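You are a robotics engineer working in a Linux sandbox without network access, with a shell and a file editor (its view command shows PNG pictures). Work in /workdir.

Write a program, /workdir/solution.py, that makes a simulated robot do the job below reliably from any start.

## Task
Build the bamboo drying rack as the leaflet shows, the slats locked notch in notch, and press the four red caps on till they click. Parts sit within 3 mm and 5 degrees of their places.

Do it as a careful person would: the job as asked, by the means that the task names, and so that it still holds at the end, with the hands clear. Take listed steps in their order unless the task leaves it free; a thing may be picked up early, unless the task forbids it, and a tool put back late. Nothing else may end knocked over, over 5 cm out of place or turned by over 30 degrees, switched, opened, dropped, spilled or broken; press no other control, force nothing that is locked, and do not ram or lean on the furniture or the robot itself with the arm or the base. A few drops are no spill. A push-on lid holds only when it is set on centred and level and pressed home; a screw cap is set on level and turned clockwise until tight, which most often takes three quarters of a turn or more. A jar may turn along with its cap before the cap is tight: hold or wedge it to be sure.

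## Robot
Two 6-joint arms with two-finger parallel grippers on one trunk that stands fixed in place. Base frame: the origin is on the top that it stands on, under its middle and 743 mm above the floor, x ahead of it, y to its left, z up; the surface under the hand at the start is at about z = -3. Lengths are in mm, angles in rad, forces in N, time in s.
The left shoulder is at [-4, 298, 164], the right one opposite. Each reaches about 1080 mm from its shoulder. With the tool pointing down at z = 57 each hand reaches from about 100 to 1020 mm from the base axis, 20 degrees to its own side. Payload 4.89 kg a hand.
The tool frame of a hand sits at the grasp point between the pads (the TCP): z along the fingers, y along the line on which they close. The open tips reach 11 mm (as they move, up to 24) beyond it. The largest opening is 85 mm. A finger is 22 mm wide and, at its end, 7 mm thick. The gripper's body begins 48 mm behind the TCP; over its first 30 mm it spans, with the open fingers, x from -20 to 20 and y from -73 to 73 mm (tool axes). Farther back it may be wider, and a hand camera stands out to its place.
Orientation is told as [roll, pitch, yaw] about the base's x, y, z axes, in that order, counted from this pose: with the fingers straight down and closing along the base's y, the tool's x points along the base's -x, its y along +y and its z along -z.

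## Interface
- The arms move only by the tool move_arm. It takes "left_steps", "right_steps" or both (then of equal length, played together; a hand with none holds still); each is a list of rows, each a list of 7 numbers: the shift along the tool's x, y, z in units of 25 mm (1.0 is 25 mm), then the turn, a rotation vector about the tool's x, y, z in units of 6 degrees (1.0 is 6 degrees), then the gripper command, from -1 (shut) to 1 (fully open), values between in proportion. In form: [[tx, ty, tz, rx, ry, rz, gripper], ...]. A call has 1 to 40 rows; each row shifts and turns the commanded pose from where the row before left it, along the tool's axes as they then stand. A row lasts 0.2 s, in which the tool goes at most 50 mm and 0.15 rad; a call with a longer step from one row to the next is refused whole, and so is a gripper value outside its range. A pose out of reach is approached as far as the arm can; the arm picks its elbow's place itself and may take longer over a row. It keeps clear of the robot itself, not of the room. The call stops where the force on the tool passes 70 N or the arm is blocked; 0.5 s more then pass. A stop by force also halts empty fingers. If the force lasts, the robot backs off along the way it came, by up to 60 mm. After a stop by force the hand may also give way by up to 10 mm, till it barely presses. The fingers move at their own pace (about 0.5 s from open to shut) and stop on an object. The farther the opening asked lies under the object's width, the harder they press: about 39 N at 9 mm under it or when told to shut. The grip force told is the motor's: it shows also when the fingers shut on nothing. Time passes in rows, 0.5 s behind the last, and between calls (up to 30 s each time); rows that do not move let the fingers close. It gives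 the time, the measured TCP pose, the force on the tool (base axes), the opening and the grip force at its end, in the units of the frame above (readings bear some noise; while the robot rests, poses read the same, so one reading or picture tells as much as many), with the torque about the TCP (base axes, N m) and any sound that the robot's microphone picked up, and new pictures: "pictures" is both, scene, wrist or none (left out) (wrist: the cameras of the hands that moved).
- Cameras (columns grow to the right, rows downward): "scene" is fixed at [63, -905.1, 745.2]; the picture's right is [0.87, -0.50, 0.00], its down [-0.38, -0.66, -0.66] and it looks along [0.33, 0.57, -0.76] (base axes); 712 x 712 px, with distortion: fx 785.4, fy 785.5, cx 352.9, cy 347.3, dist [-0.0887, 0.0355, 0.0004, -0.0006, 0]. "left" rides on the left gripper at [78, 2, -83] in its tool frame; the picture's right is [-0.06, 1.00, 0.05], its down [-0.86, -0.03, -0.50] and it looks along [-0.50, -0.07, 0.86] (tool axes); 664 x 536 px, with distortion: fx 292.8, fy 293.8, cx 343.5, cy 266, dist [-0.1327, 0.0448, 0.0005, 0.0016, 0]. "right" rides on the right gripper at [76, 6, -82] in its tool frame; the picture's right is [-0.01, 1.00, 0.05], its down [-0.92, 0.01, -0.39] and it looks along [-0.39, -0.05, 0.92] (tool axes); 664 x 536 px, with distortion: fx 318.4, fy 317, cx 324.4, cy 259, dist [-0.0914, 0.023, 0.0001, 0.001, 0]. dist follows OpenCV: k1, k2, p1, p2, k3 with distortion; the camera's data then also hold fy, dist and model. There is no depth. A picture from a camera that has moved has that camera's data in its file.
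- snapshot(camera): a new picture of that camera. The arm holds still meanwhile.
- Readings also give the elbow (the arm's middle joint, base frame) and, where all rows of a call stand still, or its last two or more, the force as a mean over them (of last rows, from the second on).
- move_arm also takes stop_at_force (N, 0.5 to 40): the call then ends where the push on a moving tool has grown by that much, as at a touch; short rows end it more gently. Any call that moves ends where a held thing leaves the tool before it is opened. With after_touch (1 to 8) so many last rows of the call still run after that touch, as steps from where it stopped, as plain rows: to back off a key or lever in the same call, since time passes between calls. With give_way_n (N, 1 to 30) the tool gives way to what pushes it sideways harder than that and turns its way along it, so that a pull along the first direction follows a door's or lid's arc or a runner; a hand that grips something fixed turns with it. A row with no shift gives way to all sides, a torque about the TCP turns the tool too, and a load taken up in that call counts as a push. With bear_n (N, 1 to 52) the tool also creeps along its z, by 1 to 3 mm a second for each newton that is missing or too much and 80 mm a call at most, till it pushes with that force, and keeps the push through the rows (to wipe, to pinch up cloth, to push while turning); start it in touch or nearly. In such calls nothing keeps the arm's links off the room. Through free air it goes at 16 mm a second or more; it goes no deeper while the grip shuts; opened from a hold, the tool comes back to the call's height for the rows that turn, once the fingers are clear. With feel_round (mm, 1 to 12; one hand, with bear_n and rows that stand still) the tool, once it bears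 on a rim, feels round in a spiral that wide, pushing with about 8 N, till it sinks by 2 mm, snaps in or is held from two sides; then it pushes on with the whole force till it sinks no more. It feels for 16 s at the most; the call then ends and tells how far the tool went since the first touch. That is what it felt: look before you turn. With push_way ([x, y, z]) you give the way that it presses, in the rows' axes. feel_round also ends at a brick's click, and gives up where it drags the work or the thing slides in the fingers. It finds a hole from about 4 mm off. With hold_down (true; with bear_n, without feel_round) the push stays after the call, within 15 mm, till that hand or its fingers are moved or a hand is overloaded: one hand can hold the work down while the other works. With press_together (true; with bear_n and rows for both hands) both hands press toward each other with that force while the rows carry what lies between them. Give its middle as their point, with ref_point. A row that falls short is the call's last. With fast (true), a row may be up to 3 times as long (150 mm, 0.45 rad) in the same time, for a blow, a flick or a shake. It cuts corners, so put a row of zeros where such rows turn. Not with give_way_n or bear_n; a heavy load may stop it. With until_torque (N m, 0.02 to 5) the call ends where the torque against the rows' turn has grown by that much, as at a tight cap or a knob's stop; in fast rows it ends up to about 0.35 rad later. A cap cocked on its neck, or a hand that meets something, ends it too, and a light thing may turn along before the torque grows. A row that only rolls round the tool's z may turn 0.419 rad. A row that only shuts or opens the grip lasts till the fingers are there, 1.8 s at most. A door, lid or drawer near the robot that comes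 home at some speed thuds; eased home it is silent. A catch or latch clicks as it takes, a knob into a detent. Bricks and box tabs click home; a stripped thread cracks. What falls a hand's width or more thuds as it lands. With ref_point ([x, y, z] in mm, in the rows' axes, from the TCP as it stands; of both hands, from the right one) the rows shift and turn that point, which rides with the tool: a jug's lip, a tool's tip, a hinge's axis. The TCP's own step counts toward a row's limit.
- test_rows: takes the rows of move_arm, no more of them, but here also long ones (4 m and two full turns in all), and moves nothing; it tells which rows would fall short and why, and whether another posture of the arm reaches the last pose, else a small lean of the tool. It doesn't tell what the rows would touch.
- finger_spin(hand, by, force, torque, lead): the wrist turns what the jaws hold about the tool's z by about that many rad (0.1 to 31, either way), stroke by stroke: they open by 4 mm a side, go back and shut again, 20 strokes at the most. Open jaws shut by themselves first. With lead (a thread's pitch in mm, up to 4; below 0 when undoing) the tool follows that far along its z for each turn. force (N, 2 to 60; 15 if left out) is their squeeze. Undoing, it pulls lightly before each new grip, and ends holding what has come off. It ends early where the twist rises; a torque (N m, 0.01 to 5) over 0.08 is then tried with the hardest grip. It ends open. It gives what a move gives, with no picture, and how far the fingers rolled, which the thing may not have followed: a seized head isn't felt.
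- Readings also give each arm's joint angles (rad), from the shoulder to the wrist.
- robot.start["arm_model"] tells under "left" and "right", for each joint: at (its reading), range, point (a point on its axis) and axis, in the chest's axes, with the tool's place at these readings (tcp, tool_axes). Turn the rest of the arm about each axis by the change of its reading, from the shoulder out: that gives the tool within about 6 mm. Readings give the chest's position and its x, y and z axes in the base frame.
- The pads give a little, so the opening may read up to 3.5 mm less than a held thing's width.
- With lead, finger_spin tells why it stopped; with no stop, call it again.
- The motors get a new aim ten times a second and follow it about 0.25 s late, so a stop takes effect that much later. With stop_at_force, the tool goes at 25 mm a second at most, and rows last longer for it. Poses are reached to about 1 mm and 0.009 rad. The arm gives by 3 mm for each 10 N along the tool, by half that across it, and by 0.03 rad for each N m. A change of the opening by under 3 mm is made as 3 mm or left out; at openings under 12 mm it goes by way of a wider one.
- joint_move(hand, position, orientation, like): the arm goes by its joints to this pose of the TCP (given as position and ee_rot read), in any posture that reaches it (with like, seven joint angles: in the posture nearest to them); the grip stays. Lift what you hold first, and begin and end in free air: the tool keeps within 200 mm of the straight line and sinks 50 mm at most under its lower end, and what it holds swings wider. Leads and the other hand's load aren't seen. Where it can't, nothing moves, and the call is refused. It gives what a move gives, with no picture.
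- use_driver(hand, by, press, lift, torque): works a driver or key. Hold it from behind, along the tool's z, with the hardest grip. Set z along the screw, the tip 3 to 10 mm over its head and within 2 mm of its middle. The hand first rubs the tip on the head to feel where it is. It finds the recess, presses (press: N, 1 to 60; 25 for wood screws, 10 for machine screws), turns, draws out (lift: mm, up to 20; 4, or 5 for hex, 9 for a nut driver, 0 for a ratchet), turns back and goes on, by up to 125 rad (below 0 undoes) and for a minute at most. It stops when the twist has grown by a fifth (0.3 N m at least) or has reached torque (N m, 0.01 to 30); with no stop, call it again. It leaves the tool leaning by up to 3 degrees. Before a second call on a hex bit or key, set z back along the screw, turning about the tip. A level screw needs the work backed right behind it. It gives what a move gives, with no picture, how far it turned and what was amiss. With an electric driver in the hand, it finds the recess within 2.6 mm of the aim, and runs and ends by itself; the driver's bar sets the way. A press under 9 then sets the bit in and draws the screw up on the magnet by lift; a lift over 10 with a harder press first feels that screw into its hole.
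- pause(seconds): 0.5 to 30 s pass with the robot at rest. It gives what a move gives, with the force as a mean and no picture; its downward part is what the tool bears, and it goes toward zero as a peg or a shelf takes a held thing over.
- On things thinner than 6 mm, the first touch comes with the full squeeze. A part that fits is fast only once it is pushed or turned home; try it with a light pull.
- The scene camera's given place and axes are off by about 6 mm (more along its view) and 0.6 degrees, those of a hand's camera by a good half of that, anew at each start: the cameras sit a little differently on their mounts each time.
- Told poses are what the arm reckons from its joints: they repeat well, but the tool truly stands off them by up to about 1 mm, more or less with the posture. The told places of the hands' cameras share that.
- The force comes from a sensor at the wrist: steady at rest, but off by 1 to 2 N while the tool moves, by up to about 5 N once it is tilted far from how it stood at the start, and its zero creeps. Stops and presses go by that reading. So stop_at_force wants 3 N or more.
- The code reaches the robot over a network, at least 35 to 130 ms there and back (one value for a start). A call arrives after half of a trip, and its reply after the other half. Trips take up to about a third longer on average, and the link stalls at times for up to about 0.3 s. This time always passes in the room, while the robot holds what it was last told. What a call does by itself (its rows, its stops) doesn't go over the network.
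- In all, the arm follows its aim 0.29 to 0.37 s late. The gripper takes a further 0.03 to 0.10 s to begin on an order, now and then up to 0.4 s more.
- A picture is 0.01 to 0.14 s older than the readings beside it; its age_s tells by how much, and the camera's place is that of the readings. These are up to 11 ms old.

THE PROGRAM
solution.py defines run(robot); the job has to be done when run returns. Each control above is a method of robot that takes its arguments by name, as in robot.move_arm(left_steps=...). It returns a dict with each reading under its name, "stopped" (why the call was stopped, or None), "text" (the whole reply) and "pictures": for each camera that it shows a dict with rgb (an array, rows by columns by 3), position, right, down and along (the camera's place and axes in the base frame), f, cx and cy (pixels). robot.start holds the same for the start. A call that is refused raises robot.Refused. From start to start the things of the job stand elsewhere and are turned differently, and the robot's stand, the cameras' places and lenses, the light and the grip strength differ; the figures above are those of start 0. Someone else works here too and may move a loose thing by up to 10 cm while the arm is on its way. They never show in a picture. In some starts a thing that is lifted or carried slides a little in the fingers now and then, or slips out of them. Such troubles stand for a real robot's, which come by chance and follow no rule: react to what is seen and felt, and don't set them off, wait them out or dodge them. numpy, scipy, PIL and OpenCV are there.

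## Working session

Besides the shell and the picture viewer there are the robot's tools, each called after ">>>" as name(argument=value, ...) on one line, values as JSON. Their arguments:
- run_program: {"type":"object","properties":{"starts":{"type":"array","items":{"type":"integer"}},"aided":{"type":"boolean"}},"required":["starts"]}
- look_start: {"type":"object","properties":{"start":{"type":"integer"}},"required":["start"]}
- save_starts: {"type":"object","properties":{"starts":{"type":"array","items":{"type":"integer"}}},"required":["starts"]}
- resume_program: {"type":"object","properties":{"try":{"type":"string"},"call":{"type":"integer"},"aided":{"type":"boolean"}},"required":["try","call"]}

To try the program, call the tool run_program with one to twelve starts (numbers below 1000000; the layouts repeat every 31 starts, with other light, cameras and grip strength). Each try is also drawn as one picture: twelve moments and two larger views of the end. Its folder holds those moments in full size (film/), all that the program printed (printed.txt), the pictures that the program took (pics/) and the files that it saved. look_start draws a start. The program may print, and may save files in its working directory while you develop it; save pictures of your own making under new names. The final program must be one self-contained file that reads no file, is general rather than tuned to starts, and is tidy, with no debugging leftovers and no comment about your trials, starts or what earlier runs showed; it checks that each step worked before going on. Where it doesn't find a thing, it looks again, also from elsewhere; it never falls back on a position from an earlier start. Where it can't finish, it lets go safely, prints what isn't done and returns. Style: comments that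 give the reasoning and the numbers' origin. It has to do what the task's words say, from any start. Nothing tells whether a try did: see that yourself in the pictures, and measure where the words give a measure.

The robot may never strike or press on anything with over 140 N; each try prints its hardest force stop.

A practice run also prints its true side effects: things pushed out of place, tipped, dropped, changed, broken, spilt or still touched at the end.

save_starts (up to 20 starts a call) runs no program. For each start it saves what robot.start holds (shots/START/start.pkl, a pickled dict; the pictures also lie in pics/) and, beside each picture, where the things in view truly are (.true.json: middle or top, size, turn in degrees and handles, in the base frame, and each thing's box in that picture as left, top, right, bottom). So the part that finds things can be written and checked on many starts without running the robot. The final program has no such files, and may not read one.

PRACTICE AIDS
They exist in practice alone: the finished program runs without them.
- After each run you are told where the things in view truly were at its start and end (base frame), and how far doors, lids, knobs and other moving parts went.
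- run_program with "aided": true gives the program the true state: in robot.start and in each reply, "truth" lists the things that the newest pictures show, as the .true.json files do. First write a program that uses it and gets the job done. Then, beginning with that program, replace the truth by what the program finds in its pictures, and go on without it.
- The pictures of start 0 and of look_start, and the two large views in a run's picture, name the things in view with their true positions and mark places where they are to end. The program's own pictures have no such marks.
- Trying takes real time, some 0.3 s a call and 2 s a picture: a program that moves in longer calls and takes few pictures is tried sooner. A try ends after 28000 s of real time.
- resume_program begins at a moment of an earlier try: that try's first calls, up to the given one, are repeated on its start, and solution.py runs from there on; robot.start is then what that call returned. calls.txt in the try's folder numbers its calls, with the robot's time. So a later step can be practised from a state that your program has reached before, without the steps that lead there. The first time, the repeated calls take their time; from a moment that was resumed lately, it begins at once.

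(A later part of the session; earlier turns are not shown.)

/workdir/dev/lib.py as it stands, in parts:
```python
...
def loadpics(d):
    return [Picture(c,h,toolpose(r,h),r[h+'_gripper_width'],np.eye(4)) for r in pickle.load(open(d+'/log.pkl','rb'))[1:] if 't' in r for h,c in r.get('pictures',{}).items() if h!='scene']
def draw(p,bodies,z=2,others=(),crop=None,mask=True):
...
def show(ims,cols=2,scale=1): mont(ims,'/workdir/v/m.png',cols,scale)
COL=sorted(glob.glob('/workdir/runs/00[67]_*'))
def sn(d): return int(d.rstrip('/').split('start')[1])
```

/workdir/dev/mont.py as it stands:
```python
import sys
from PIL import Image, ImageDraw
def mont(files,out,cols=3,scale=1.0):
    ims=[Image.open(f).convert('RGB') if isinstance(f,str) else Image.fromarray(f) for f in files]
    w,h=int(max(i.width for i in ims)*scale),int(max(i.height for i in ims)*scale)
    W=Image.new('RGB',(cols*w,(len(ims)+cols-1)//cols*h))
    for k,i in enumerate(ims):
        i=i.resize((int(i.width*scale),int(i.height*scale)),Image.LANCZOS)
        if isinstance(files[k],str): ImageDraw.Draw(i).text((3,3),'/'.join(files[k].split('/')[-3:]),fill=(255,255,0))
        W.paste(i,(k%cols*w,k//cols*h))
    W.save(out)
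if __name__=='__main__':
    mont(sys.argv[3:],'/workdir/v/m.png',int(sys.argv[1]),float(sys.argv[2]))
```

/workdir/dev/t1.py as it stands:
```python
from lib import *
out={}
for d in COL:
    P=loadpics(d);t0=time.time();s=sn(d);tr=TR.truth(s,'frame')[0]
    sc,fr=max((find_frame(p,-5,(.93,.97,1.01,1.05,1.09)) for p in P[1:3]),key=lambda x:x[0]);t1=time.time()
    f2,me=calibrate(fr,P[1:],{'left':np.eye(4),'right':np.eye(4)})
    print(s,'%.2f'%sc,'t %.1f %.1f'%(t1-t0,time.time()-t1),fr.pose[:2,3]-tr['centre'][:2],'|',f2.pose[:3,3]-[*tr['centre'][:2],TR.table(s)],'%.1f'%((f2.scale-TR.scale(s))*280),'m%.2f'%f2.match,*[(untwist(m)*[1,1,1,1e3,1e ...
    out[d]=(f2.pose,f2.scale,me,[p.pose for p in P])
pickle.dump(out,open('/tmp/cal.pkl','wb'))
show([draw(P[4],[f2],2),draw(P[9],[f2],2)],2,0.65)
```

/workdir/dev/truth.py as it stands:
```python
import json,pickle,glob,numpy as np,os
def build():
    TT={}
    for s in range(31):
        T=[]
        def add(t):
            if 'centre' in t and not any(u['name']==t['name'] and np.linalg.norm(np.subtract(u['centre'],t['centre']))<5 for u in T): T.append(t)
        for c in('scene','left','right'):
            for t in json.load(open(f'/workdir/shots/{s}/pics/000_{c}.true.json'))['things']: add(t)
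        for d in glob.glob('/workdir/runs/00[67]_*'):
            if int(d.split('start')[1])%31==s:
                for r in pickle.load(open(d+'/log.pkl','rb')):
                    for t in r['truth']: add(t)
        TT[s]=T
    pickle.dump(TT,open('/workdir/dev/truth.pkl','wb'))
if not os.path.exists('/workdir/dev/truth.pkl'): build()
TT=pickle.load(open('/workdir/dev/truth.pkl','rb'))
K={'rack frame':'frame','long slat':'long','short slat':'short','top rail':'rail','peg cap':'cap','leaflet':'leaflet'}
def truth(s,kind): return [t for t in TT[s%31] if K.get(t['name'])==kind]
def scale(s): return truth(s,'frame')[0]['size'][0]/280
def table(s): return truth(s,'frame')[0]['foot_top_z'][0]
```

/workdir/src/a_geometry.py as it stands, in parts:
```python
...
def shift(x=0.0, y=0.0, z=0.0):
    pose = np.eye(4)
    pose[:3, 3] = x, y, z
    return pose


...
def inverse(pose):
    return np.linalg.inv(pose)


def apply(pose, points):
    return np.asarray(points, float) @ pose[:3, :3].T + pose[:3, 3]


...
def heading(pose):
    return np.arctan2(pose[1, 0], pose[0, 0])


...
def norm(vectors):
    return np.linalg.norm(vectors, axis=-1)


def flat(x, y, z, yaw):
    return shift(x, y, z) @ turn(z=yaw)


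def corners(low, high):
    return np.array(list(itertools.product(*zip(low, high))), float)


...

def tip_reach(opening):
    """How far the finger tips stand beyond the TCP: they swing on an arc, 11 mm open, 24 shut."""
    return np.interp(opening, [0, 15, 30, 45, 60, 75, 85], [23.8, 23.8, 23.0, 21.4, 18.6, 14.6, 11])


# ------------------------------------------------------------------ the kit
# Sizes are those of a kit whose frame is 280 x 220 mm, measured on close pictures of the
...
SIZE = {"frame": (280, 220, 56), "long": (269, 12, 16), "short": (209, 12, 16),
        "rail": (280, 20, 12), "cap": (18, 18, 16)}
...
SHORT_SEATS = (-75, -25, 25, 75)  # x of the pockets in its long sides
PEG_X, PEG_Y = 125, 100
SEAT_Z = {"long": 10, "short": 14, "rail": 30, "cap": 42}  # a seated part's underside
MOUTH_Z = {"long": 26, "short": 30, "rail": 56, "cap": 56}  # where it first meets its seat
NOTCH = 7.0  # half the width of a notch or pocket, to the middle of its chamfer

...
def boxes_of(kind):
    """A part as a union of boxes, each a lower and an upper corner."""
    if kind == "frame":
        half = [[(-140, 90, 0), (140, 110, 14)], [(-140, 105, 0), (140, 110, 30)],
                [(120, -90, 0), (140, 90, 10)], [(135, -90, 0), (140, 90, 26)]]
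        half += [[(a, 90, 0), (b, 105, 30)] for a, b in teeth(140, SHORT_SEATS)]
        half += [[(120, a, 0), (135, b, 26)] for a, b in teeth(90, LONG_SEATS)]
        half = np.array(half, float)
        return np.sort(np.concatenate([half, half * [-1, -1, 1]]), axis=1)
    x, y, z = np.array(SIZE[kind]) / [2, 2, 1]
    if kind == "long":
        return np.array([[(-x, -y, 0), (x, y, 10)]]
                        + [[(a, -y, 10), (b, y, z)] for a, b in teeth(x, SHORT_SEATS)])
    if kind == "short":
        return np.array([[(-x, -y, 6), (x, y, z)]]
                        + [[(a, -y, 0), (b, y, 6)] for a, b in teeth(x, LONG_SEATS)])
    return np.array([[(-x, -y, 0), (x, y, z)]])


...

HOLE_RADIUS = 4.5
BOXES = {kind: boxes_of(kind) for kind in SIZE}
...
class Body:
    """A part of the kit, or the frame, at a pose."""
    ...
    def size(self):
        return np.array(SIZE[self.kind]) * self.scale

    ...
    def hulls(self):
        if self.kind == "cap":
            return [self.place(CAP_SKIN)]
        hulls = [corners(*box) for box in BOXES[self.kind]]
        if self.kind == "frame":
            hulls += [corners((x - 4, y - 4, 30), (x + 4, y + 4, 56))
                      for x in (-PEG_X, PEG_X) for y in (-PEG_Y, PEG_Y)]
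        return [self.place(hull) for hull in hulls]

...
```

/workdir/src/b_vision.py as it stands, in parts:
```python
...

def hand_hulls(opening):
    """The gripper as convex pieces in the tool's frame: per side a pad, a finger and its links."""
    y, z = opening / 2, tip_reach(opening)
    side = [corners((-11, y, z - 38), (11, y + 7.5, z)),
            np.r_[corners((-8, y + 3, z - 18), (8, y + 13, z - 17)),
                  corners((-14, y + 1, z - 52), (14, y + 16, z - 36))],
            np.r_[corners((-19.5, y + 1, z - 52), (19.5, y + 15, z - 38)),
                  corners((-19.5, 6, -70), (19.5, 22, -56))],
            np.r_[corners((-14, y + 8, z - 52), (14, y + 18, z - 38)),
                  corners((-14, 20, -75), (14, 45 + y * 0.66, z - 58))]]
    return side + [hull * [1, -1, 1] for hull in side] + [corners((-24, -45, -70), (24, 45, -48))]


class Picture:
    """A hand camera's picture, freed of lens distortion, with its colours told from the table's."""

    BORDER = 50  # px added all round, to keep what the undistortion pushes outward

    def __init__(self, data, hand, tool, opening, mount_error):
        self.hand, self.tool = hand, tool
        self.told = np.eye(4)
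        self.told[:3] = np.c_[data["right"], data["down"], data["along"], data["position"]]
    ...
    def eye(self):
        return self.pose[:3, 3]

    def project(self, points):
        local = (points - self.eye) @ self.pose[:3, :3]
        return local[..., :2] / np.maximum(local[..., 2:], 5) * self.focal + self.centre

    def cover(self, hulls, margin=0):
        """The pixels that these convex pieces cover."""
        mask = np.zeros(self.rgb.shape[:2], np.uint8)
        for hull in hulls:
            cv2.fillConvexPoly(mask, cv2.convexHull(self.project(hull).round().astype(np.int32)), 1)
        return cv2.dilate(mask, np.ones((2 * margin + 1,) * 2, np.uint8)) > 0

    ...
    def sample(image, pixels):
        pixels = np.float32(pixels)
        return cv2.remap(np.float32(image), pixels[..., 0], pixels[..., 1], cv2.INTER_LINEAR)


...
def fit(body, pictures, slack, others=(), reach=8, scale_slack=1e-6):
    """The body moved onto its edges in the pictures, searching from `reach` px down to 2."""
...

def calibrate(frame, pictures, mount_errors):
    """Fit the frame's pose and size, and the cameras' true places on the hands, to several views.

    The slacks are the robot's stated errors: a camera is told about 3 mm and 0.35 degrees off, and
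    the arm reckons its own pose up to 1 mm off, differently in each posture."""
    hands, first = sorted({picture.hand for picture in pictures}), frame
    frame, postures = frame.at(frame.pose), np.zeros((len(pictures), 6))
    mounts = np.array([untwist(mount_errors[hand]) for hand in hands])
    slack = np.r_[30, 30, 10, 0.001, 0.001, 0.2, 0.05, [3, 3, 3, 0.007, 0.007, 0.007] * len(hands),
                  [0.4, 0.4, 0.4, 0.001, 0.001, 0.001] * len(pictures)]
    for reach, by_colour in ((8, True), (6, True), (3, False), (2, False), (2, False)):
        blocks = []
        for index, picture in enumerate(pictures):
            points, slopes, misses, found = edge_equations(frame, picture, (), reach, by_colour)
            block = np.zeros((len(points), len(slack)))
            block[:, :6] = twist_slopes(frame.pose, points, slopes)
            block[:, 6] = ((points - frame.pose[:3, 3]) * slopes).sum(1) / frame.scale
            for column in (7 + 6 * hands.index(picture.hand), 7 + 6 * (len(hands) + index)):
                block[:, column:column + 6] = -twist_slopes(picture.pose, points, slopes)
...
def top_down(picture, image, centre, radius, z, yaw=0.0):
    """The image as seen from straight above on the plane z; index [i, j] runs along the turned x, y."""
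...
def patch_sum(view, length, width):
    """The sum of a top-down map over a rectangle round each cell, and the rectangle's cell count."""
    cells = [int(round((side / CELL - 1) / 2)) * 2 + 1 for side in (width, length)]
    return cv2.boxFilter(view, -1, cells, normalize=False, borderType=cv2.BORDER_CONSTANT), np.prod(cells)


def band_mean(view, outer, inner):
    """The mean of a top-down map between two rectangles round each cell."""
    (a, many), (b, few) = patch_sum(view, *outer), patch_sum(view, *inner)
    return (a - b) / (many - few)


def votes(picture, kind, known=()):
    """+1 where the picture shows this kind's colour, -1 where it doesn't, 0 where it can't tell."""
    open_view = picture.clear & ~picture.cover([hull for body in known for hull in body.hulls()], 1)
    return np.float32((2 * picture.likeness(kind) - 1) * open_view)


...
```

View /workdir/start0/pics/000_scene.png

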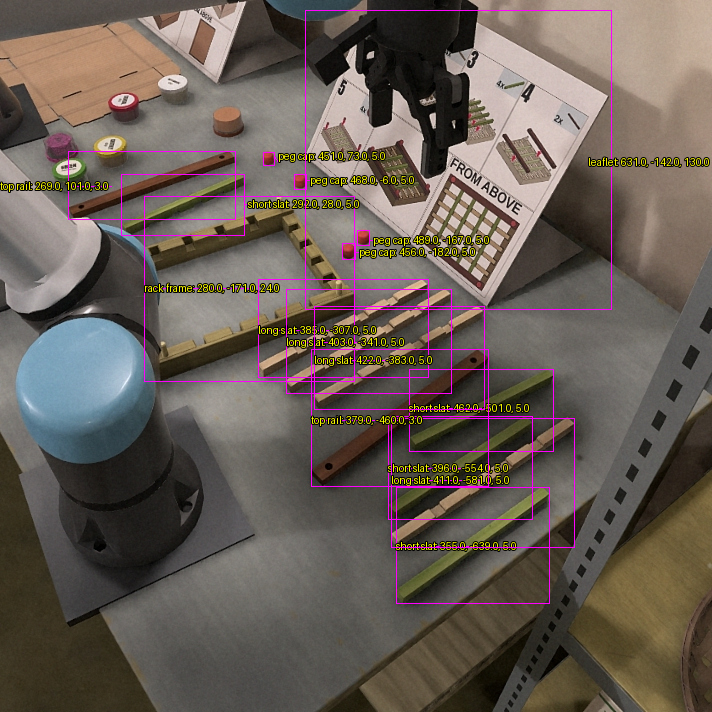

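```bash
cd /workdir && python3 - <<'E'
import re
s=open('src/a_geometry.py').read()
s=s.replace('PEG_X, PEG_Y = 125, 100','PEG_X, PEG_Y = 122, 100')
s=s.replace('{"long": 10, "short": 14, "rail": 30, "cap": 42}','{"long": 10, "short": 16, "rail": 32, "cap": 44}')
s=s.replace('{"long": 26, "short": 30, "rail": 56, "cap": 56}','{"long": 26, "short": 32, "rail": 56, "cap": 56}')
s=s.replace('(140, 110, 14)], [(-140, 105, 0), (140, 110, 30)]','(140, 110, 16)], [(-140, 105, 0), (140, 110, 32)]')
s=s.replace('(b, 105, 30)','(b, 105, 32)')
s=s.replace('(x, y, 10)]]','(x, y, 11)]]').replace('(a, -y, 10), (b, y, z)','(a, -y, 11), (b, y, z)')
s=s.replace('(-x, -y, 6), (x, y, z)','(-x, -y, 5), (x, y, z)').replace('(b, y, 6)]','(b, y, 5)]')
s=s.replace('HOLE_RADIUS = 4.5','HOLE_RADIUS = 4.2').replace('(x - 4, y - 4, 30)','(x - 4, y - 4, 32)')
open('src/a_geometry.py','w').write(s)
E
cd dev && python3 t1.py && python3 t2.py; ls ../runs/003_start0/pics ../runs/004_start0/pics | grep png | tr '\n' ' '
```

```text
13 1.30 t 1.3 0.7 [-2.7 -3.2] | [-0.39  0.42 -0.5 ] -1.0 m0.88 [-3.1  3.   2.1  6.2  3.6 -6.1] [ 3.  -1.3 -0.7  2.2 -0.8 -1.4] [0.2 0.1 0.1 0.2 0.4 0.2]
15 1.27 t 1.3 0.7 [0.99 2.19] | [0.36 0.28 1.93] -0.5 m0.89 [ 0.5  0.7  3.9 -1.8 -0.6  4.2] [-1.1  1.  -2.2 -2.3  0.6 -3.2] [0.3 0.2 0.2 0.5 0.5 0.4]
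24 1.42 t 1.3 0.7 [ 8.35 -0.57] | [ 1.1   0.48 -1.46] 0.3 m0.87 [ 1.1 -1.4  1.  -5.  -1.  -0.9] [ 0.7  0.8 -8.8 -1.5 -8.8 -0.5] [0.2 0.2 0.1 0.5 0.4 0.3]
62 1.28 t 1.3 0.7 [-7.26  5.69] | [-0.52  1.49  8.27] -1.4 m0.67 [ 5.   0.5 -1.7 -2.7 -5.1  0.1] [ 1.4  0.9  2.8 -5.3  6.2  1. ] [0.3 0.3 0.4 0.4 0.7 0.2]
63 1.38 t 1.3 0.7 [-1.4  -0.21] | [ 0.15  0.35 -1.02] -0.1 m0.92 [ 1.6  4.6  3.2  1.3 -0.9 -2. ] [ 2.6 -0.9 -1.   3.   0.4 -1.1] [0.1 0.1 0.2 0.3 0.2 0.2]
68 1.33 t 1.2 0.7 [-1.8  0.4] | [-0.07 -0.15 -0.58] -1.0 m0.85 [-1.1 -0.5  3.8  5.6  2.8  0.8] [-1.1  2.7  2.2  3.2 -2.   4.9] [0.3 0.2 0.2 0.4 0.5 0.2]
70 1.42 t 1.3 0.8 [ 2.8 -0.3] | [ 0.53 -0.19  2.23] -0.2 m0.87 [-0.9  4.2  2.5  6.4 -2.7 -1.6] [-2.2  0.9 -0.7 -1.1 -1.6  1.3] [0.1 0.1 0.1 0.3 0.1 0.2]
71 1.40 t 1.3 0.7 [-4.1   0.65] | [-0.67 -0.23  2.71] -0.9 m0.86 [-0.6  2.9  1.1  4.2  1.5  6.8] [1.  4.5 3.1 5.9 0.6 7.4] [0.1 0.1 0.1 0.2 0.3 0.2]
79 1.34 t 1.3 0.9 [-3.12 -2.37] | [0.24 0.03 0.47] -0.8 m0.88 [ 3.8  0.6  1.4  3.3 -2.2 12.1] [ 4.4 -0.1 -2.3  5.4  1.8 -0.7] [0.1 0.1 0.1 0.3 0.2 0.3]
82 1.37 t 1.3 0.7 [1.4  3.99] | [0.91 0.83 2.83] -1.2 m0.88 [ 0.8  3.5 -0.3  0.4 -2.5 -0.5] [  1.3   2.5   2.5  -3.6   0.3 -10.1] [0.3 0.1 0.2 0.4 0.5 0.3]
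83 1.23 t 1.3 0.7 [ 4.2  -0.84] | [-0.64  0.08  2.24] -0.4 m0.87 [-1.4  3.2  0.9 -4.5 -3.7 -1.8] [-6.3  1.   5.7  5.5  0.6  2.4] [0.1 0.1 0.1 0.3 0.1 0.2]
88 1.15 t 1.3 0.7 [3.88 2.47] | [0.46 0.55 0.41] 0.2 m0.85 [1.6 4.  6.  3.7 2.1 0.7] [-0.3  1.2  0.7 -0.7 -7.  -8.2] [0.1 0.1 0.2 0.2 0.2 0.1]
90 1.18 t 1.6 1.0 [11.04  4.91] | [0.44 0.33 0.5 ] -0.4 m0.87 [ 0.3  3.2  3.7  7.   3.3 -1.2] [ -4.    0.7  -1.7  -5.2 -10.1   2.2] [0.1 0.1 0.2 0.3 0.3 0.3]
91 1.41 t 1.5 0.9 [0.3  0.25] | [-0.15  0.3   1.22] -0.1 m0.87 [-2.2  0.6 -2.6  2.6  2.1 -6.7] [-0.2  0.5  6.1 -3.3 -5.1  6.2] [0.1 0.1 0.1 0.3 0.3 0.2]
92 1.31 t 1.4 0.8 [1.78 0.91] | [-0.71 -0.02  0.26] -1.3 m0.87 [ 1.1 -1.4 -1.1  7.5  0.7 -4.5] [-2.4 -0.6 -2.  -6.9 -1.8 -0.4] [0.1 0.1 0.2 0.3 0.3 0.2]
('frame', ('-', 105.0, 32.0)) 2091 [0.   0.13 0.49] sd [0.   0.08 0.19] mad 0.20
('frame', ('-', 110.0, 32.0)) 7041 [ 0.   -0.27  0.37] sd [0.   0.04 0.1 ] mad 0.13
('frame', ('-', 13.0, 26.0)) 1981 [ 0.    0.48 -0.73] sd [0.   0.03 0.24] mad 0.26
('frame', ('-', 27.0, 26.0)) 1964 [ 0.   -0.6  -0.72] sd [0.   0.03 0.23] mad 0.21
('frame', ('-', 53.0, 26.0)) 1951 [0.   0.06 0.09] sd [0.   0.07 0.3 ] mad 0.36
('frame', ('-', 67.0, 26.0)) 1897 [ 0.   -0.61 -0.78] sd [0.   0.06 0.23] mad 0.17
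('frame', ('-', 90.0, 0.0)) 6877 [ 0.    0.23 -1.24] sd [0.   0.04 0.13] mad 0.14
('frame', ('-', 90.0, 16.0)) 2008 [ 0.   -0.01  0.19] sd [0.   0.1  0.29] mad 0.67
('frame', ('-', 90.0, 32.0)) 9565 [0.   0.07 0.25] sd [0.   0.03 0.09] mad 0.14
('frame', (120.0, '-', 0.0)) 5608 [ 0.1   0.   -0.88] sd [0.04 0.   0.11] mad 0.17
('frame', (120.0, '-', 10.0)) 2042 [ 0.13  0.   -0.07] sd [0.07 0.   0.17] mad 0.22
('frame', (120.0, '-', 26.0)) 6699 [-0.03  0.    0.67] sd [0.03 0.   0.08] mad 0.16
('frame', (120.0, 13.0, '-')) 1559 [0.48 0.49 0.  ] sd [0.14 0.03 0.  ] mad 0.40
('frame', (120.0, 27.0, '-')) 1653 [ 0.12 -0.72  0.  ] sd [0.14 0.05 0.  ] mad 0.56
('frame', (120.0, 53.0, '-')) 1532 [0.19 0.34 0.  ] sd [0.12 0.06 0.  ] mad 0.30
('frame', (120.0, 67.0, '-')) 1607 [ 0.12 -0.95  0.  ] sd [0.13 0.08 0.  ] mad 0.63
('frame', (135.0, '-', 26.0)) 1921 [0.36 0.   0.04] sd [0.08 0.   0.16] mad 0.16
('frame', (140.0, '-', 26.0)) 4878 [-0.22  0.    0.25] sd [0.06 0.   0.1 ] mad 0.12
('frame', (140.0, '-', 32.0)) 2184 [-0.03  0.   -0.7 ] sd [0.09 0.   0.17] mad 0.27
('frame', (140.0, 90.0, '-')) 524 [0.12 0.48 0.  ] sd [0.27 0.19 0.  ] mad 0.46
('frame', (18.0, '-', 32.0)) 2148 [ 0.23  0.   -0.76] sd [0.02 0.   0.14] mad 0.27
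('frame', (18.0, 90.0, '-')) 1381 [0.35 0.21 0.  ] sd [0.03 0.08 0.  ] mad 0.34
('frame', (32.0, '-', 32.0)) 2138 [-0.47  0.   -0.41] sd [0.03 0.   0.14] mad 0.24
('frame', (32.0, 90.0, '-')) 1499 [-0.55  0.17  0.  ] sd [0.04 0.08 0.  ] mad 0.42
('frame', (68.0, '-', 32.0)) 2101 [ 0.12  0.   -0.38] sd [0.04 0.   0.14] mad 0.25
('frame', (68.0, 90.0, '-')) 1432 [0.14 0.14 0.  ] sd [0.06 0.09 0.  ] mad 0.38
('frame', (82.0, '-', 32.0)) 2019 [-0.7   0.   -0.25] sd [0.04 0.   0.14] mad 0.19
('frame', (82.0, 90.0, '-')) 1699 [-0.74  0.09  0.  ] sd [0.07 0.08 0.  ] mad 0.39
('long', ('-', 6.0, 0.0)) 4898 [ 0.   -0.62 -0.16] sd [0.   0.08 0.11] mad 0.26
('long', ('-', 6.0, 11.0)) 2700 [ 0.    0.02 -0.34] sd [0.   0.02 0.03] mad 0.25
('long', ('-', 6.0, 16.0)) 12210 [ 0.    0.07 -0.09] sd [0.   0.01 0.01] mad 0.22
('long', (134.5, '-', 16.0)) 835 [-0.09  0.   -2.07] sd [0.08 0.   0.18] mad 0.27
('long', (134.5, 6.0, '-')) 1475 [-0.3  -0.62  0.  ] sd [0.06 0.11 0.  ] mad 0.28
('long', (18.0, '-', 16.0)) 1260 [-0.38  0.   -2.44] sd [0.04 0.   0.18] mad 0.59
('long', (18.0, 6.0, '-')) 1079 [ 0.08 -0.7   0.  ] sd [0.04 0.17 0.  ] mad 0.29
('long', (32.0, '-', 16.0)) 1274 [ 0.43  0.   -2.89] sd [0.04 0.   0.17] mad 0.50
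('long', (32.0, 6.0, '-')) 1270 [-0.13 -0.61  0.  ] sd [0.04 0.13 0.  ] mad 0.39
('long', (68.0, '-', 16.0)) 1182 [-0.24  0.   -2.16] sd [0.06 0.   0.19] mad 0.52
('long', (68.0, 6.0, '-')) 829 [-0.08 -0.47  0.  ] sd [0.06 0.16 0.  ] mad 0.21
('long', (82.0, '-', 16.0)) 1124 [ 0.28  0.   -2.9 ] sd [0.06 0.   0.18] mad 0.39
('long', (82.0, 6.0, '-')) 1255 [-0.07 -0.21  0.  ] sd [0.04 0.09 0.  ] mad 0.41
('rail', 'hole') 1359 [ 0.03 -0.03  0.  ] sd [0.05 0.03 0.  ] mad 0.31
('rail', ('-', 10.0, 0.0)) 3440 [ 0.   -0.93 -0.69] sd [0.   0.1  0.13] mad 0.18
('rail', ('-', 10.0, 12.0)) 6222 [ 0.   -0.1  -0.24] sd [0.   0.01 0.02] mad 0.24
('rail', (140.0, '-', 12.0)) 703 [ 0.22  0.   -1.44] sd [0.07 0.   0.18] mad 0.21
('rail', (140.0, 10.0, '-')) 553 [-0.06 -0.91  0.  ] sd [0.09 0.19 0.  ] mad 0.20
('short', ('-', 6.0, 0.0)) 1308 [ 0.   -0.97 -0.76] sd [0.   0.19 0.24] mad 0.24
('short', ('-', 6.0, 16.0)) 1817 [ 0.    0.   -0.27] sd [0.   0.03 0.03] mad 0.24
('short', ('-', 6.0, 5.0)) 286 [ 0.   -0.84 -0.44] sd [0.   0.39 0.48] mad 0.26
('short', (104.5, '-', 16.0)) 257 [-0.08  0.   -1.3 ] sd [0.09 0.   0.25] mad 0.20
('short', (104.5, 6.0, '-')) 496 [-0.3  -0.94  0.  ] sd [0.07 0.17 0.  ] mad 0.21
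('short', (13.0, 6.0, '-')) 175 [ 0.19 -1.1   0.  ] sd [0.1  0.38 0.  ] mad 0.35
('short', (27.0, 6.0, '-')) 166 [-0.15 -1.26  0.  ] sd [0.1  0.34 0.  ] mad 0.24
('short', (53.0, 6.0, '-')) 177 [ 0.12 -1.39  0.  ] sd [0.11 0.33 0.  ] mad 0.38
('short', (67.0, 6.0, '-')) 167 [-0.07 -0.75  0.  ] sd [0.1  0.31 0.  ] mad 0.31
000_left.png 000_right.png 000_scene.png 002_right.png 004_right.png 005_right.png 006_right.png 007_right.png 009_right.png 010_right.png 012_right.png 013_right.png 014_right.png 016_right.png 017_right.png 018_right.png 020_right.png 021_right.png 022_right.png 023_right.png 000_left.png 000_right.png 000_scene.png 026_right.png 027_right.png 029_right.png 030_right.png 038_right.png 040_right.png 041_right.png 041_scene.png 044_right.png 051_right.png 053_right.png 054_right.png 054_scene.png 057_right.png 064_right.png 066_right.png 067_right.png 067_scene.png 070_right.png 077_right.png 078_right.png 080_right.png 080_scene.png 083_right.png 
```

View /workdir/v/m.png

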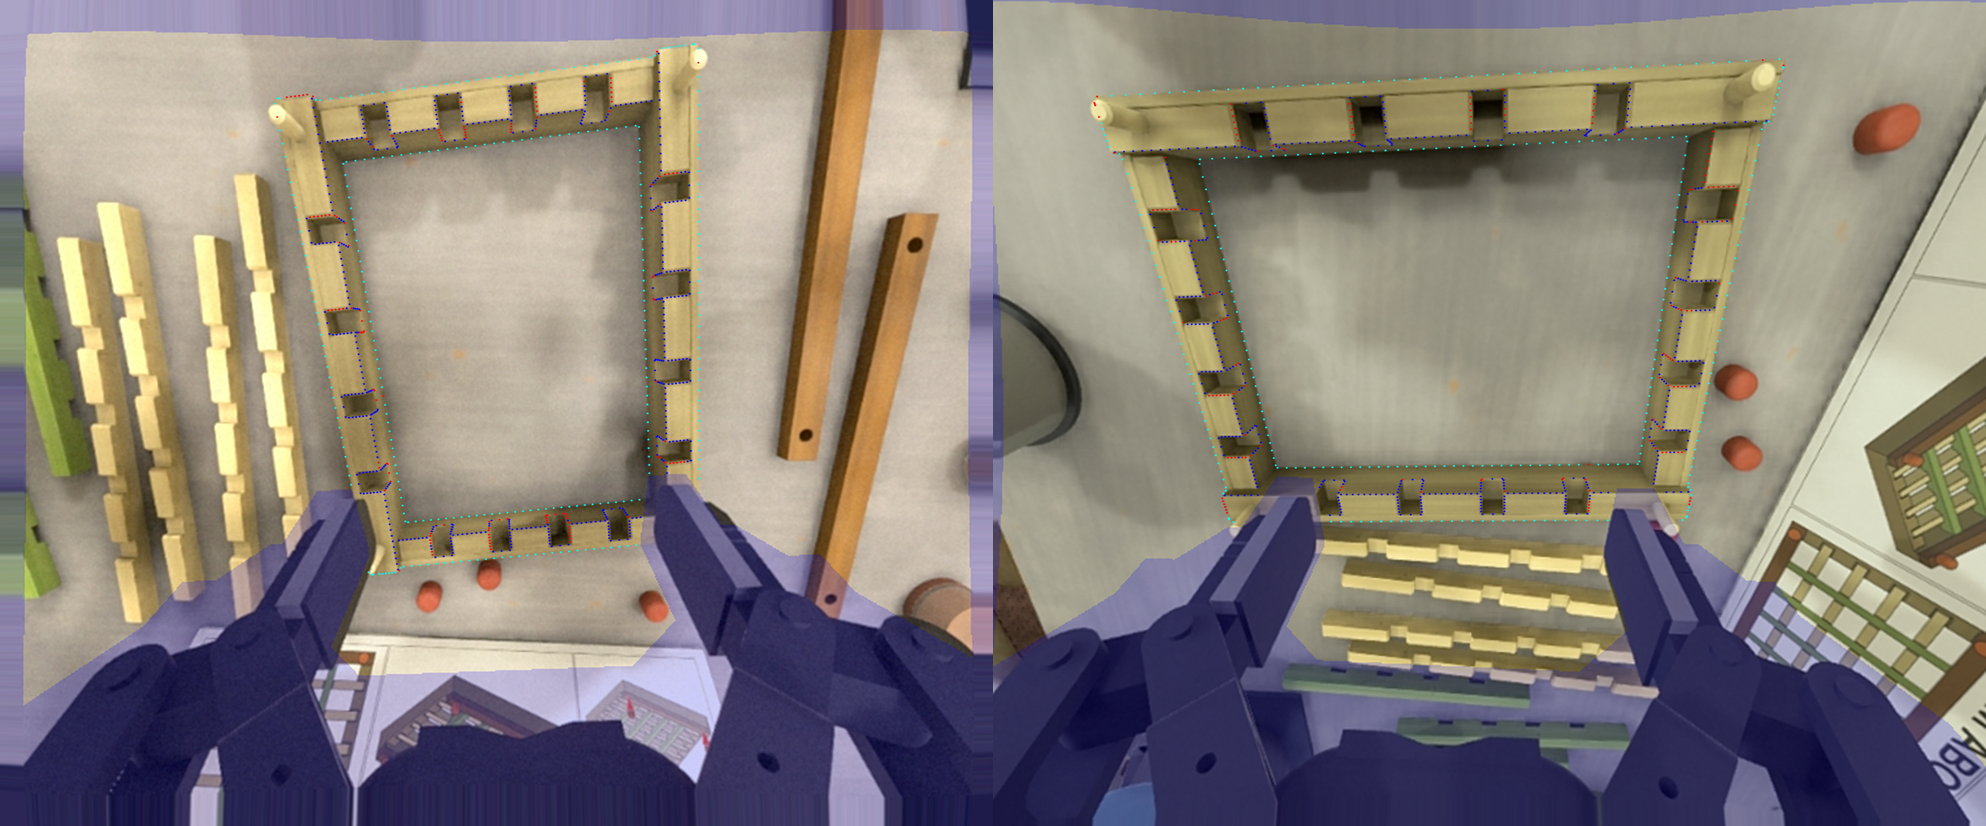

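```bash
cd /workdir && python3 - <<'E'
import re
s=open('src/a_geometry.py').read()
a=s.index('def tip_reach');b=s.index('# ------------------------------------------------------------------ the kit')
s=s[:a]+'''def tip_reach(opening):
    """How far the finger tips stand beyond the TCP: they swing on an arc, 11 mm open, 24 shut."""
    return np.sqrt(57.5 ** 2 - (opening / 2 - 5.7) ** 2) - 33.4


'''+s[b:]
s=s.replace('NOTCH = 7.0','NOTCH = 6.7')
open('src/a_geometry.py','w').write(s)
s=open('src/b_vision.py').read()
a=s.index('def hand_hulls');b=s.index('class Picture')
s=s[:a]+'''def hand_hulls(opening):
    """The gripper as convex pieces in the tool's frame: its palm, and per side a pad, the finger
    behind it and two links."""
    y, z = opening / 2, tip_reach(opening)
    side = [corners((-11, y, z - 38), (11, y + 7.5, z)),
            np.r_[corners((-8, y + 3, z - 19), (8, y + 12, z - 18)),
                  corners((-14, y + 1, z - 52), (14, y + 16, z - 38))],
            np.r_[corners((-19.5, y + 2, z - 50), (19.5, y + 13, z - 39)),
                  corners((-19.5, 8, -76), (19.5, 19, -72))],
            np.r_[corners((-14, y + 8, z - 52), (14, y + 16, z - 39)),
                  corners((-14, 30, -76), (14, y + 32, z - 46))]]
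    return side + [hull * [1, -1, 1] for hull in side] + [corners((-32, -32, -72), (32, 32, -64))]


'''+s[b:]
open('src/b_vision.py','w').write(s)
E
cd dev && cat > t3.py <<'E'
from lib import *
P=loadpics('/workdir/runs/004_start0');print(len(P))
Q=loadpics(COL[3])
show([draw(p,[],1) for p in (P[2],P[5],P[8],P[11],Q[3],Q[7])],3,0.8)
E
python3 t3.py
```

```text
16
```

View /workdir/v/m.png

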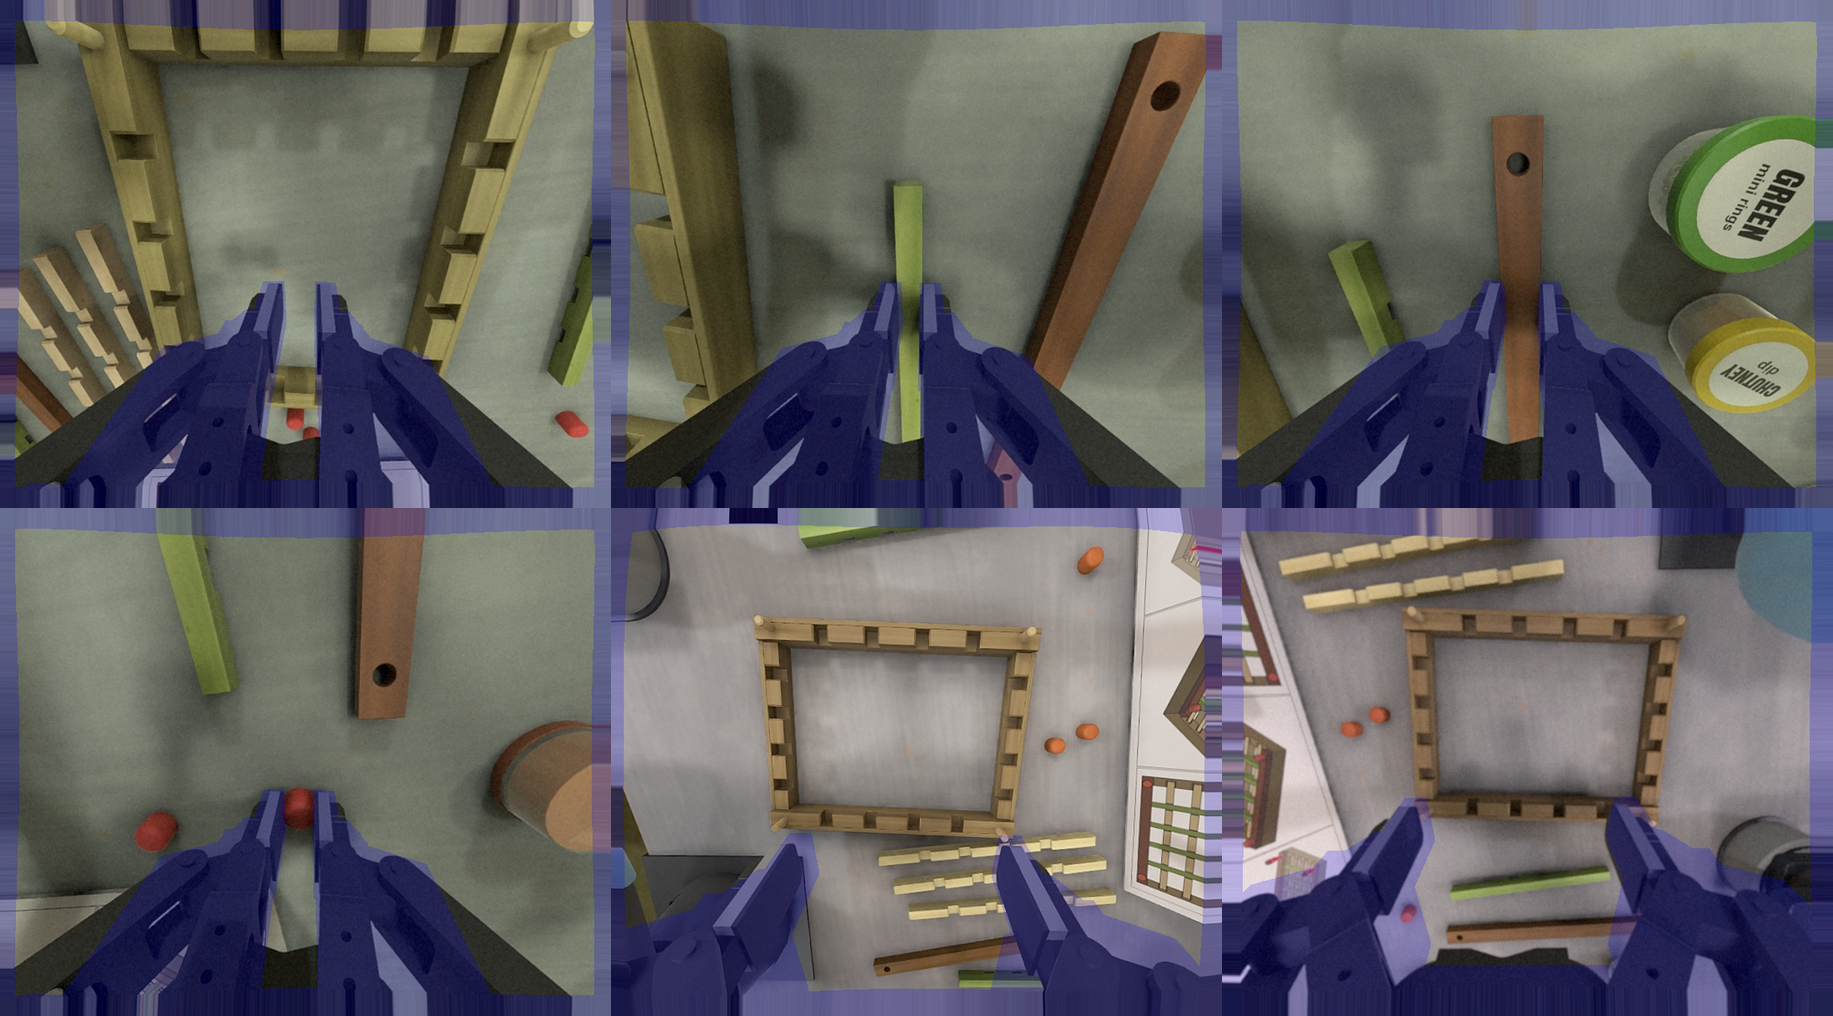

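```bash
cd /workdir && python3 - <<'E'
s=open('src/b_vision.py').read()
s=s.replace('corners((-14, 30, -76), (14, y + 32, z - 46))','corners((-14, 30, -85), (14, 70, 2 * z - 98))')
s=s.replace('corners((-32, -32, -72), (32, 32, -64))','corners((-37, -35, -72), (37, 35, -59))')
s=s.replace('corners((-8, y + 3, z - 19), (8, y + 12, z - 18))','corners((-8, y + 3, z - 19), (8, y + 12, z - 8))')
s+='''

def surround_score(view, length, width, height):
    """Per cell: the vote over a part's footprint there, less half of that round it. The band round
    it leaves room for the part's side, which shows in a slanting view."""
    inside, cells = patch_sum(view, length, width)
    near = np.array([length, width]) + 0.6 * height
    return inside / cells - 0.5 * band_mean(view, near + 12, near)


def guesses(picture, kind, level, scale, known=()):
    """Places where a part of this kind may lie on the plane z = level, the likeliest first."""
    length, width, height = np.array(SIZE[kind]) * scale
    image, along = votes(picture, kind, known), picture.pose[:3, 2]
    depth = picture.eye[2] - level
    centre = picture.eye[:2] + along[:2] / along[2] * depth
    if kind == "cap":
        length = width = 0.75 * width  # the square within its circle
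    peaks = []
    for yaw in np.radians(np.arange(0, 1 if kind == "cap" else 180, 1.5)):
        view, steps = top_down(picture, image, centre, 0.9 * depth + 100, level + 0.65 * height, yaw)
        score = surround_score(view, length, width, height)
        for i, j in np.argwhere((score > 0.65) & (score >= cv2.dilate(score, np.ones((9, 7))))):
            peaks.append((score[i, j], flat(*centre, level, yaw) @ shift(steps[i], steps[j])))
    found = []
    for score, pose in sorted(peaks, key=lambda peak: -peak[0]):
        body = Body(kind, pose, scale)
        body.score = score  #DEV
        if not any(other.overlaps(body) for other in found):
            found.append(body)
    return found


def colour_share(body, picture, others=()):
    """How much of the body's image has its colour, how much of a rim round it has, and how much
    of the body is in view."""
    skin = np.concatenate(body.hulls())
    if (((skin - picture.eye) @ picture.pose[:3, 2]) < 20).all():
        return 0.0, 0.0, 0.0
    area = picture.cover(body.hulls())
    open_view = picture.clear & ~picture.cover([hull for other in others for hull in other.hulls()])
    rim = picture.cover(body.hulls(), 7) & ~picture.cover(body.hulls(), 3) & open_view
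    likeness, seen = picture.likeness(body.kind), area & open_view
    if seen.sum() < 20 or not rim.any():
        return 0.0, 0.0, 0.0
    spine = picture.project(np.linspace(*body.ends, 21))
    return likeness[seen].mean(), likeness[rim].mean(), picture.sample(open_view, spine[None]).mean()
'''
open('src/b_vision.py','w').write(s)
s=open('src/a_geometry.py').read()
s+='''
    def overlaps(self, other):
        """Does the other's middle lie in this body's footprint, so that they can't both be there?"""
        return bool((abs(apply(inverse(self.pose), other.middle)[:2]) < self.size[:2] / 2 + [6, 5]).all())
'''
open('src/a_geometry.py','w').write(s)
s=open('src/b_vision.py').read()
s=s.replace('def calibrate(frame, pictures, mount_errors):','def calibrate(frame, pictures, mount_errors, height_slack):').replace('np.r_[30, 30, 10, 0.001','np.r_[30, 30, height_slack, 0.001')
s=s.replace('((8, True), (6, True), (3, False), (2, False), (2, False))','((16, True), (8, True), (6, True), (3, False), (3, False), (2, False), (2, False))')
open('src/b_vision.py','w').write(s)
E
cd dev && sed -i "s/f2,me=calibrate(fr,P\[1:\],{'left':np.eye(4),'right':np.eye(4)})/fr.pose[2,3]=TR.table(s);f2,me=calibrate(fr,P[1:],{'left':np.eye(4),'right':np.eye(4)},0.3);P[0].pose=P[0].told@me['right']/" t1.py && python3 t1.py | cut -c1-90 && cat > t4.py <<'E'
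from lib import *
C=pickle.load(open('/tmp/cal.pkl','rb'));R=[]
for d in COL:
    P=loadpics(d);s=sn(d);pose,sc,me,pp=C[d];t0=time.time()
    for p,q in zip(P,pp):p.pose=q
    fr=Body('frame',pose,sc)
    for k in('long','short','rail','cap'):
        T=np.array([t['centre'][:2] for t in TR.truth(s,k)]);hit=np.zeros(len(T),int)
        for i in(0,1,2,6):
            p=P[i]
            for g in guesses(p,k,pose[2,3],sc,[fr]):
                b=fit(g,[p],[15,5,.2,.001,.001,.03 if k!='cap' else 1e-3],[fr],8)
                e=norm(T-b.pose[:2,3]);cs=colour_share(b,p,[fr])
                R.append((s,k,i,e.min(),g.score,b.match,*cs,*b.pose[:2,3],np.degrees(heading(b.pose))))
                if e.min()<8: hit[e.argmin()]+=1
        print(s,k,hit,end=' ')
    print('%.1f'%(time.time()-t0))
pickle.dump(R,open('/tmp/t4.pkl','wb'))
for k in('long','short','rail','cap'):
    A=np.array([r[3:9] for r in R if r[1]==k])
    for nm,m in(('true',A[:,0]<8),('mid',(A[:,0]>=8)&(A[:,0]<25)),('false',A[:,0]>=25)):
        if m.any():print(k,nm,m.sum(),*np.percentile(A[m],[0,5,50,95,100],axis=0).T)
E
python3 t4.py
```

```text
13 1.30 t 1.4 1.2 [-2.7 -3.2] | [-0.35  0.38 -0.02] -1.0 m0.90 [-2.9  3.2  1.5  6.3  3.2 -
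15 1.26 t 1.9 1.4 [0.99 2.19] | [0.33 0.24 0.08] -0.5 m0.92 [ 0.7  0.3  5.5 -1.5 -1.1  3.9
24 1.42 t 1.4 1.0 [ 8.35 -0.57] | [ 1.13  0.49 -0.06] 0.2 m0.90 [ 1.  -1.4 -0.3 -6.1 -0.6 
62 1.28 t 1.6 1.2 [-7.26  5.69] | [ 0.   -0.59  0.16] -0.4 m0.92 [ 3.4 -0.3  1.6  1.9 -1.2
63 1.38 t 1.3 1.0 [-1.4  -0.21] | [ 0.21  0.26 -0.04] -0.2 m0.93 [ 1.7  5.   2.3  1.7 -1.3
68 1.33 t 1.7 1.4 [-1.8  0.4] | [-0.02 -0.2  -0.02] -1.1 m0.89 [-0.9 -0.4  3.3  5.4  2.2  
70 1.42 t 1.7 1.4 [ 2.8 -0.3] | [ 0.51 -0.22  0.1 ] -0.2 m0.90 [-0.9  3.8  4.5  6.8 -2.4 -
71 1.40 t 1.6 1.3 [-4.1   0.65] | [-0.66 -0.29  0.11] -0.8 m0.90 [-0.8  2.2  3.5  4.3  1.4
79 1.34 t 1.6 1.3 [-3.12 -2.37] | [0.23 0.01 0.02] -0.8 m0.90 [ 3.4  0.3  1.6  2.7 -1.1 12
82 1.37 t 1.7 1.3 [1.4  3.99] | [0.86 0.78 0.12] -1.0 m0.91 [ 0.7  2.6  1.9 -0.4 -2.1 -0.7
83 1.23 t 1.6 1.2 [ 4.2  -0.84] | [-0.51  0.11  0.09] -0.4 m0.91 [-1.3  2.7  2.8 -4.3 -4.3
88 1.16 t 1.4 1.1 [3.88 2.47] | [0.47 0.52 0.03] 0.3 m0.88 [2.  3.8 6.2 3.3 1.2 0.3] [-0.2
90 1.18 t 1.5 1.3 [11.04  4.91] | [0.43 0.32 0.02] -0.4 m0.91 [ 0.5  3.1  4.   6.8  2.8 -1
91 1.41 t 1.5 1.2 [0.3  0.25] | [-0.17  0.29  0.05] -0.0 m0.89 [-2.3  0.3 -1.6  2.7  2.3 -
92 1.31 t 1.6 1.3 [1.78 0.91] | [-0.59 -0.04  0.01] -1.4 m0.90 [ 1.1 -1.2 -0.9  8.   0.8 -
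13 long [3 2 2 2] 13 short [2 2 2 0] 13 rail [2 2] 13 cap [2 2 3 2] 13.7
15 long [2 2 3 3] 15 short [3 2 2 2] 15 rail [2 2] 15 cap [2 2 2 2] 10.3
24 long [2 2 2 3] 24 short [3 3 1 2] 24 rail [2 2] 24 cap [2 2 2 2] 9.5
62 long [3 2 2 0] 62 short [0 2 1 2] 62 rail [2 2] 62 cap [2 2 3 3] 8.7
63 long [3 3 3 3] 63 short [3 2 2 2] 63 rail [1 2] 63 cap [2 2 2 2] 11.2
68 long [2 2 2 3] 68 short [3 2 3 3] 68 rail [2 2] 68 cap [2 1 2 2] 10.6
70 long [3 2 3 3] 70 short [2 2 2 3] 70 rail [2 2] 70 cap [2 2 2 2] 11.9
71 long [2 3 3 3] 71 short [3 2 2 2] 71 rail [1 1] 71 cap [2 2 2 2] 11.2
79 long [2 3 1 3] 79 short [3 2 2 2] 79 rail [3 2] 79 cap [2 2 2 2] 11.8
82 long [2 2 3 3] 82 short [3 3 3 3] 82 rail [1 2] 82 cap [2 2 2 2] 12.4
83 long [2 3 3 2] 83 short [2 3 2 2] 83 rail [1 2] 83 cap [2 2 2 2] 12.3
88 long [3 3 3 2] 88 short [2 2 2 2] 88 rail [2 2] 88 cap [2 3 3 2] 10.2
90 long [2 3 2 2] 90 short [2 2 1 1] 90 rail [2 2] 90 cap [3 2 2 2] 11.3
91 long [3 3 3 2] 91 short [2 2 2 2] 91 rail [2 2] 91 cap [2 2 2 2] 11.6
92 long [2 3 3 3] 92 short [3 2 2 2] 92 rail [2 2] 92 cap [2 2 2 2] 9.9
long true 149 [0.2  0.41 1.38 2.57 3.32] [0.71 0.97 1.42 1.5  1.5 ] [0.63 0.69 0.86 0.95 0.97] [0.82 0.87 0.97 0.99 1.  ] [0.   0.   0.   0.31 0.46] [0.31 0.78 1.   1.   1.  ]
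long mid 6 [10.51 11.72 18.79 20.92 21.04] [0.65 0.66 0.75 0.81 0.82] [0.39 0.4  0.44 0.46 0.47] [0.84 0.84 0.89 0.96 0.97] [0.44 0.45 0.55 0.6  0.61] [0.81 0.86 1.   1.   1.  ]
long false 520 [  32.52  171.62  416.78  883.03 1010.09] [0.65 0.66 0.76 0.95 1.24] [0.   0.03 0.16 0.45 0.66] [0.53 0.74 0.97 1.   1.  ] [0.03 0.32 0.82 0.93 1.  ] [0.58 0.81 1.   1.   1.  ]
short true 128 [0.05 0.44 1.26 2.64 3.08] [0.67 1.06 1.46 1.5  1.5 ] [0.44 0.58 0.9  1.   1.  ] [0.77 0.84 0.92 0.96 0.98] [0.   0.   0.   0.17 0.37] [0.6  0.86 1.   1.   1.  ]
short mid 6 [13.48 13.78 15.49 18.91 19.08] [0.65 0.66 0.75 0.88 0.89] [0.34 0.34 0.43 0.54 0.55] [0.66 0.66 0.73 0.92 0.94] [0.23 0.23 0.28 0.45 0.45] [1. 1. 1. 1. 1.]
short false 2 [32.11 34.73 58.25 81.77 84.39] [0.83 0.84 0.94 1.03 1.04] [0.4  0.4  0.47 0.54 0.55] [0.79 0.79 0.81 0.82 0.82] [0.   0.01 0.1  0.18 0.19] [1. 1. 1. 1. 1.]
rail true 56 [0.03 0.09 0.78 1.84 2.  ] [0.75 1.11 1.48 1.5  1.5 ] [0.73 0.78 0.99 1.   1.  ] [0.69 0.75 0.91 0.98 0.99] [0.   0.   0.   0.   0.01] [0.48 0.99 1.   1.   1.  ]
rail false 2 [488.07 504.53 652.64 800.76 817.22] [0.66 0.66 0.68 0.7  0.7 ] [0.35 0.35 0.37 0.38 0.38] [0.72 0.73 0.79 0.85 0.86] [0.32 0.33 0.35 0.37 0.37] [0.62 0.64 0.81 0.98 1.  ]
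cap true 125 [0.09 0.34 1.1  2.03 2.64] [0.86 1.06 1.43 1.49 1.5 ] [0.58 0.6  0.77 1.   1.  ] [0.44 0.56 0.71 0.8  0.83] [0. 0. 0. 0. 0.] [0.04 1.   1.   1.   1.  ]
cap false 28 [135.14 151.21 187.42 314.57 374.88] [0.67 0.7  1.29 1.44 1.46] [0.23 0.27 0.39 0.48 0.52] [0.35 0.36 0.84 0.9  0.94] [0.   0.   0.09 0.21 0.33] [1. 1. 1. 1. 1.]
```

```bash
cd /workdir/dev && cat > t5.py <<'E'
from lib import *
C=pickle.load(open('/tmp/cal.pkl','rb'));ims=[];R=[]
for d in COL:
    P=loadpics(d);s=sn(d);pose,sc,me,pp=C[d]
    for p,q in zip(P,pp):p.pose=q
    fr=Body('frame',pose,sc);V=[P[i] for i in(3,4,5,7,8,9)]
    for n,t in enumerate(TR.truth(s,'cap')):
        b=Body('cap',flat(*t['centre'][:2],pose[2,3],0),sc)
        b=fit(b,V,[3,3,2,1e-3,1e-3,1e-3],[fr],4,0.1);R.append([b.scale/sc,b.pose[2,3]-pose[2,3],b.match])
        if n==0:
          for p in (P[3],P[9]):
            c=p.project(b.middle).astype(int)
            if colour_share(b,p,[fr])[2]>.9 and c.min()>30: ims.append(draw(p,[b],4,[fr],(c[0]-28,c[1]-28,c[0]+28,c[1]+28)))
print(np.percentile(R,[5,50,95],axis=0))
show(ims[:21],7,1)
R=pickle.load(open('/tmp/t4.pkl','rb'))
for r in R:
    if r[1]=='cap' and r[3]>25 and r[5]>.42:print(r[:3],np.array(r[3:]),min(((round(norm(np.subtract(t['centre'][:2],r[9:11]))),t['name']) for t in TR.TT[r[0]%31])))
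E
python3 t5.py
```

```text
[[ 0.95 -1.33  0.94]
 [ 0.96 -0.24  1.  ]
 [ 0.97  0.19  1.  ]]
(13, 'cap', 2) [374.88   0.71   0.48   0.35   0.12   1.   195.34 287.59  -0.  ] (98, 'sambal')
(24, 'cap', 2) [135.14   1.44   0.42   0.84   0.02   1.   544.09 168.17  -0.  ] (130, 'leaflet')
(62, 'cap', 1) [194.26   1.22   0.45   0.88   0.2    1.   659.63  25.83   0.  ] (170, 'leaflet')
(62, 'cap', 1) [184.1    1.21   0.45   0.86   0.21   1.   651.05  13.63  -0.  ] (157, 'leaflet')
(62, 'cap', 2) [195.81   1.29   0.44   0.84   0.07   1.   660.71 -72.88   0.  ] (75, 'leaflet')
(71, 'cap', 2) [171.79   1.37   0.46   0.8    0.02   1.   656.73 168.6    0.  ] (136, 'leaflet')
(71, 'cap', 6) [164.26   1.4    0.52   0.81   0.02   1.   656.72 107.35  -0.  ] (78, 'leaflet')
(79, 'cap', 6) [161.81   1.39   0.44   0.88   0.04   1.   591.54  73.32  -0.  ] (62, 'leaflet')
(82, 'cap', 6) [155.56   1.3    0.46   0.87   0.16   1.   643.42 147.84   0.  ] (81, 'leaflet')
(92, 'cap', 2) [190.17   1.25   0.44   0.63   0.     1.   694.86  82.23  -0.  ] (131, 'leaflet')
(92, 'cap', 6) [209.51   0.98   0.48   0.55   0.01   1.   695.62  24.61   0.  ] (84, 'leaflet')
```

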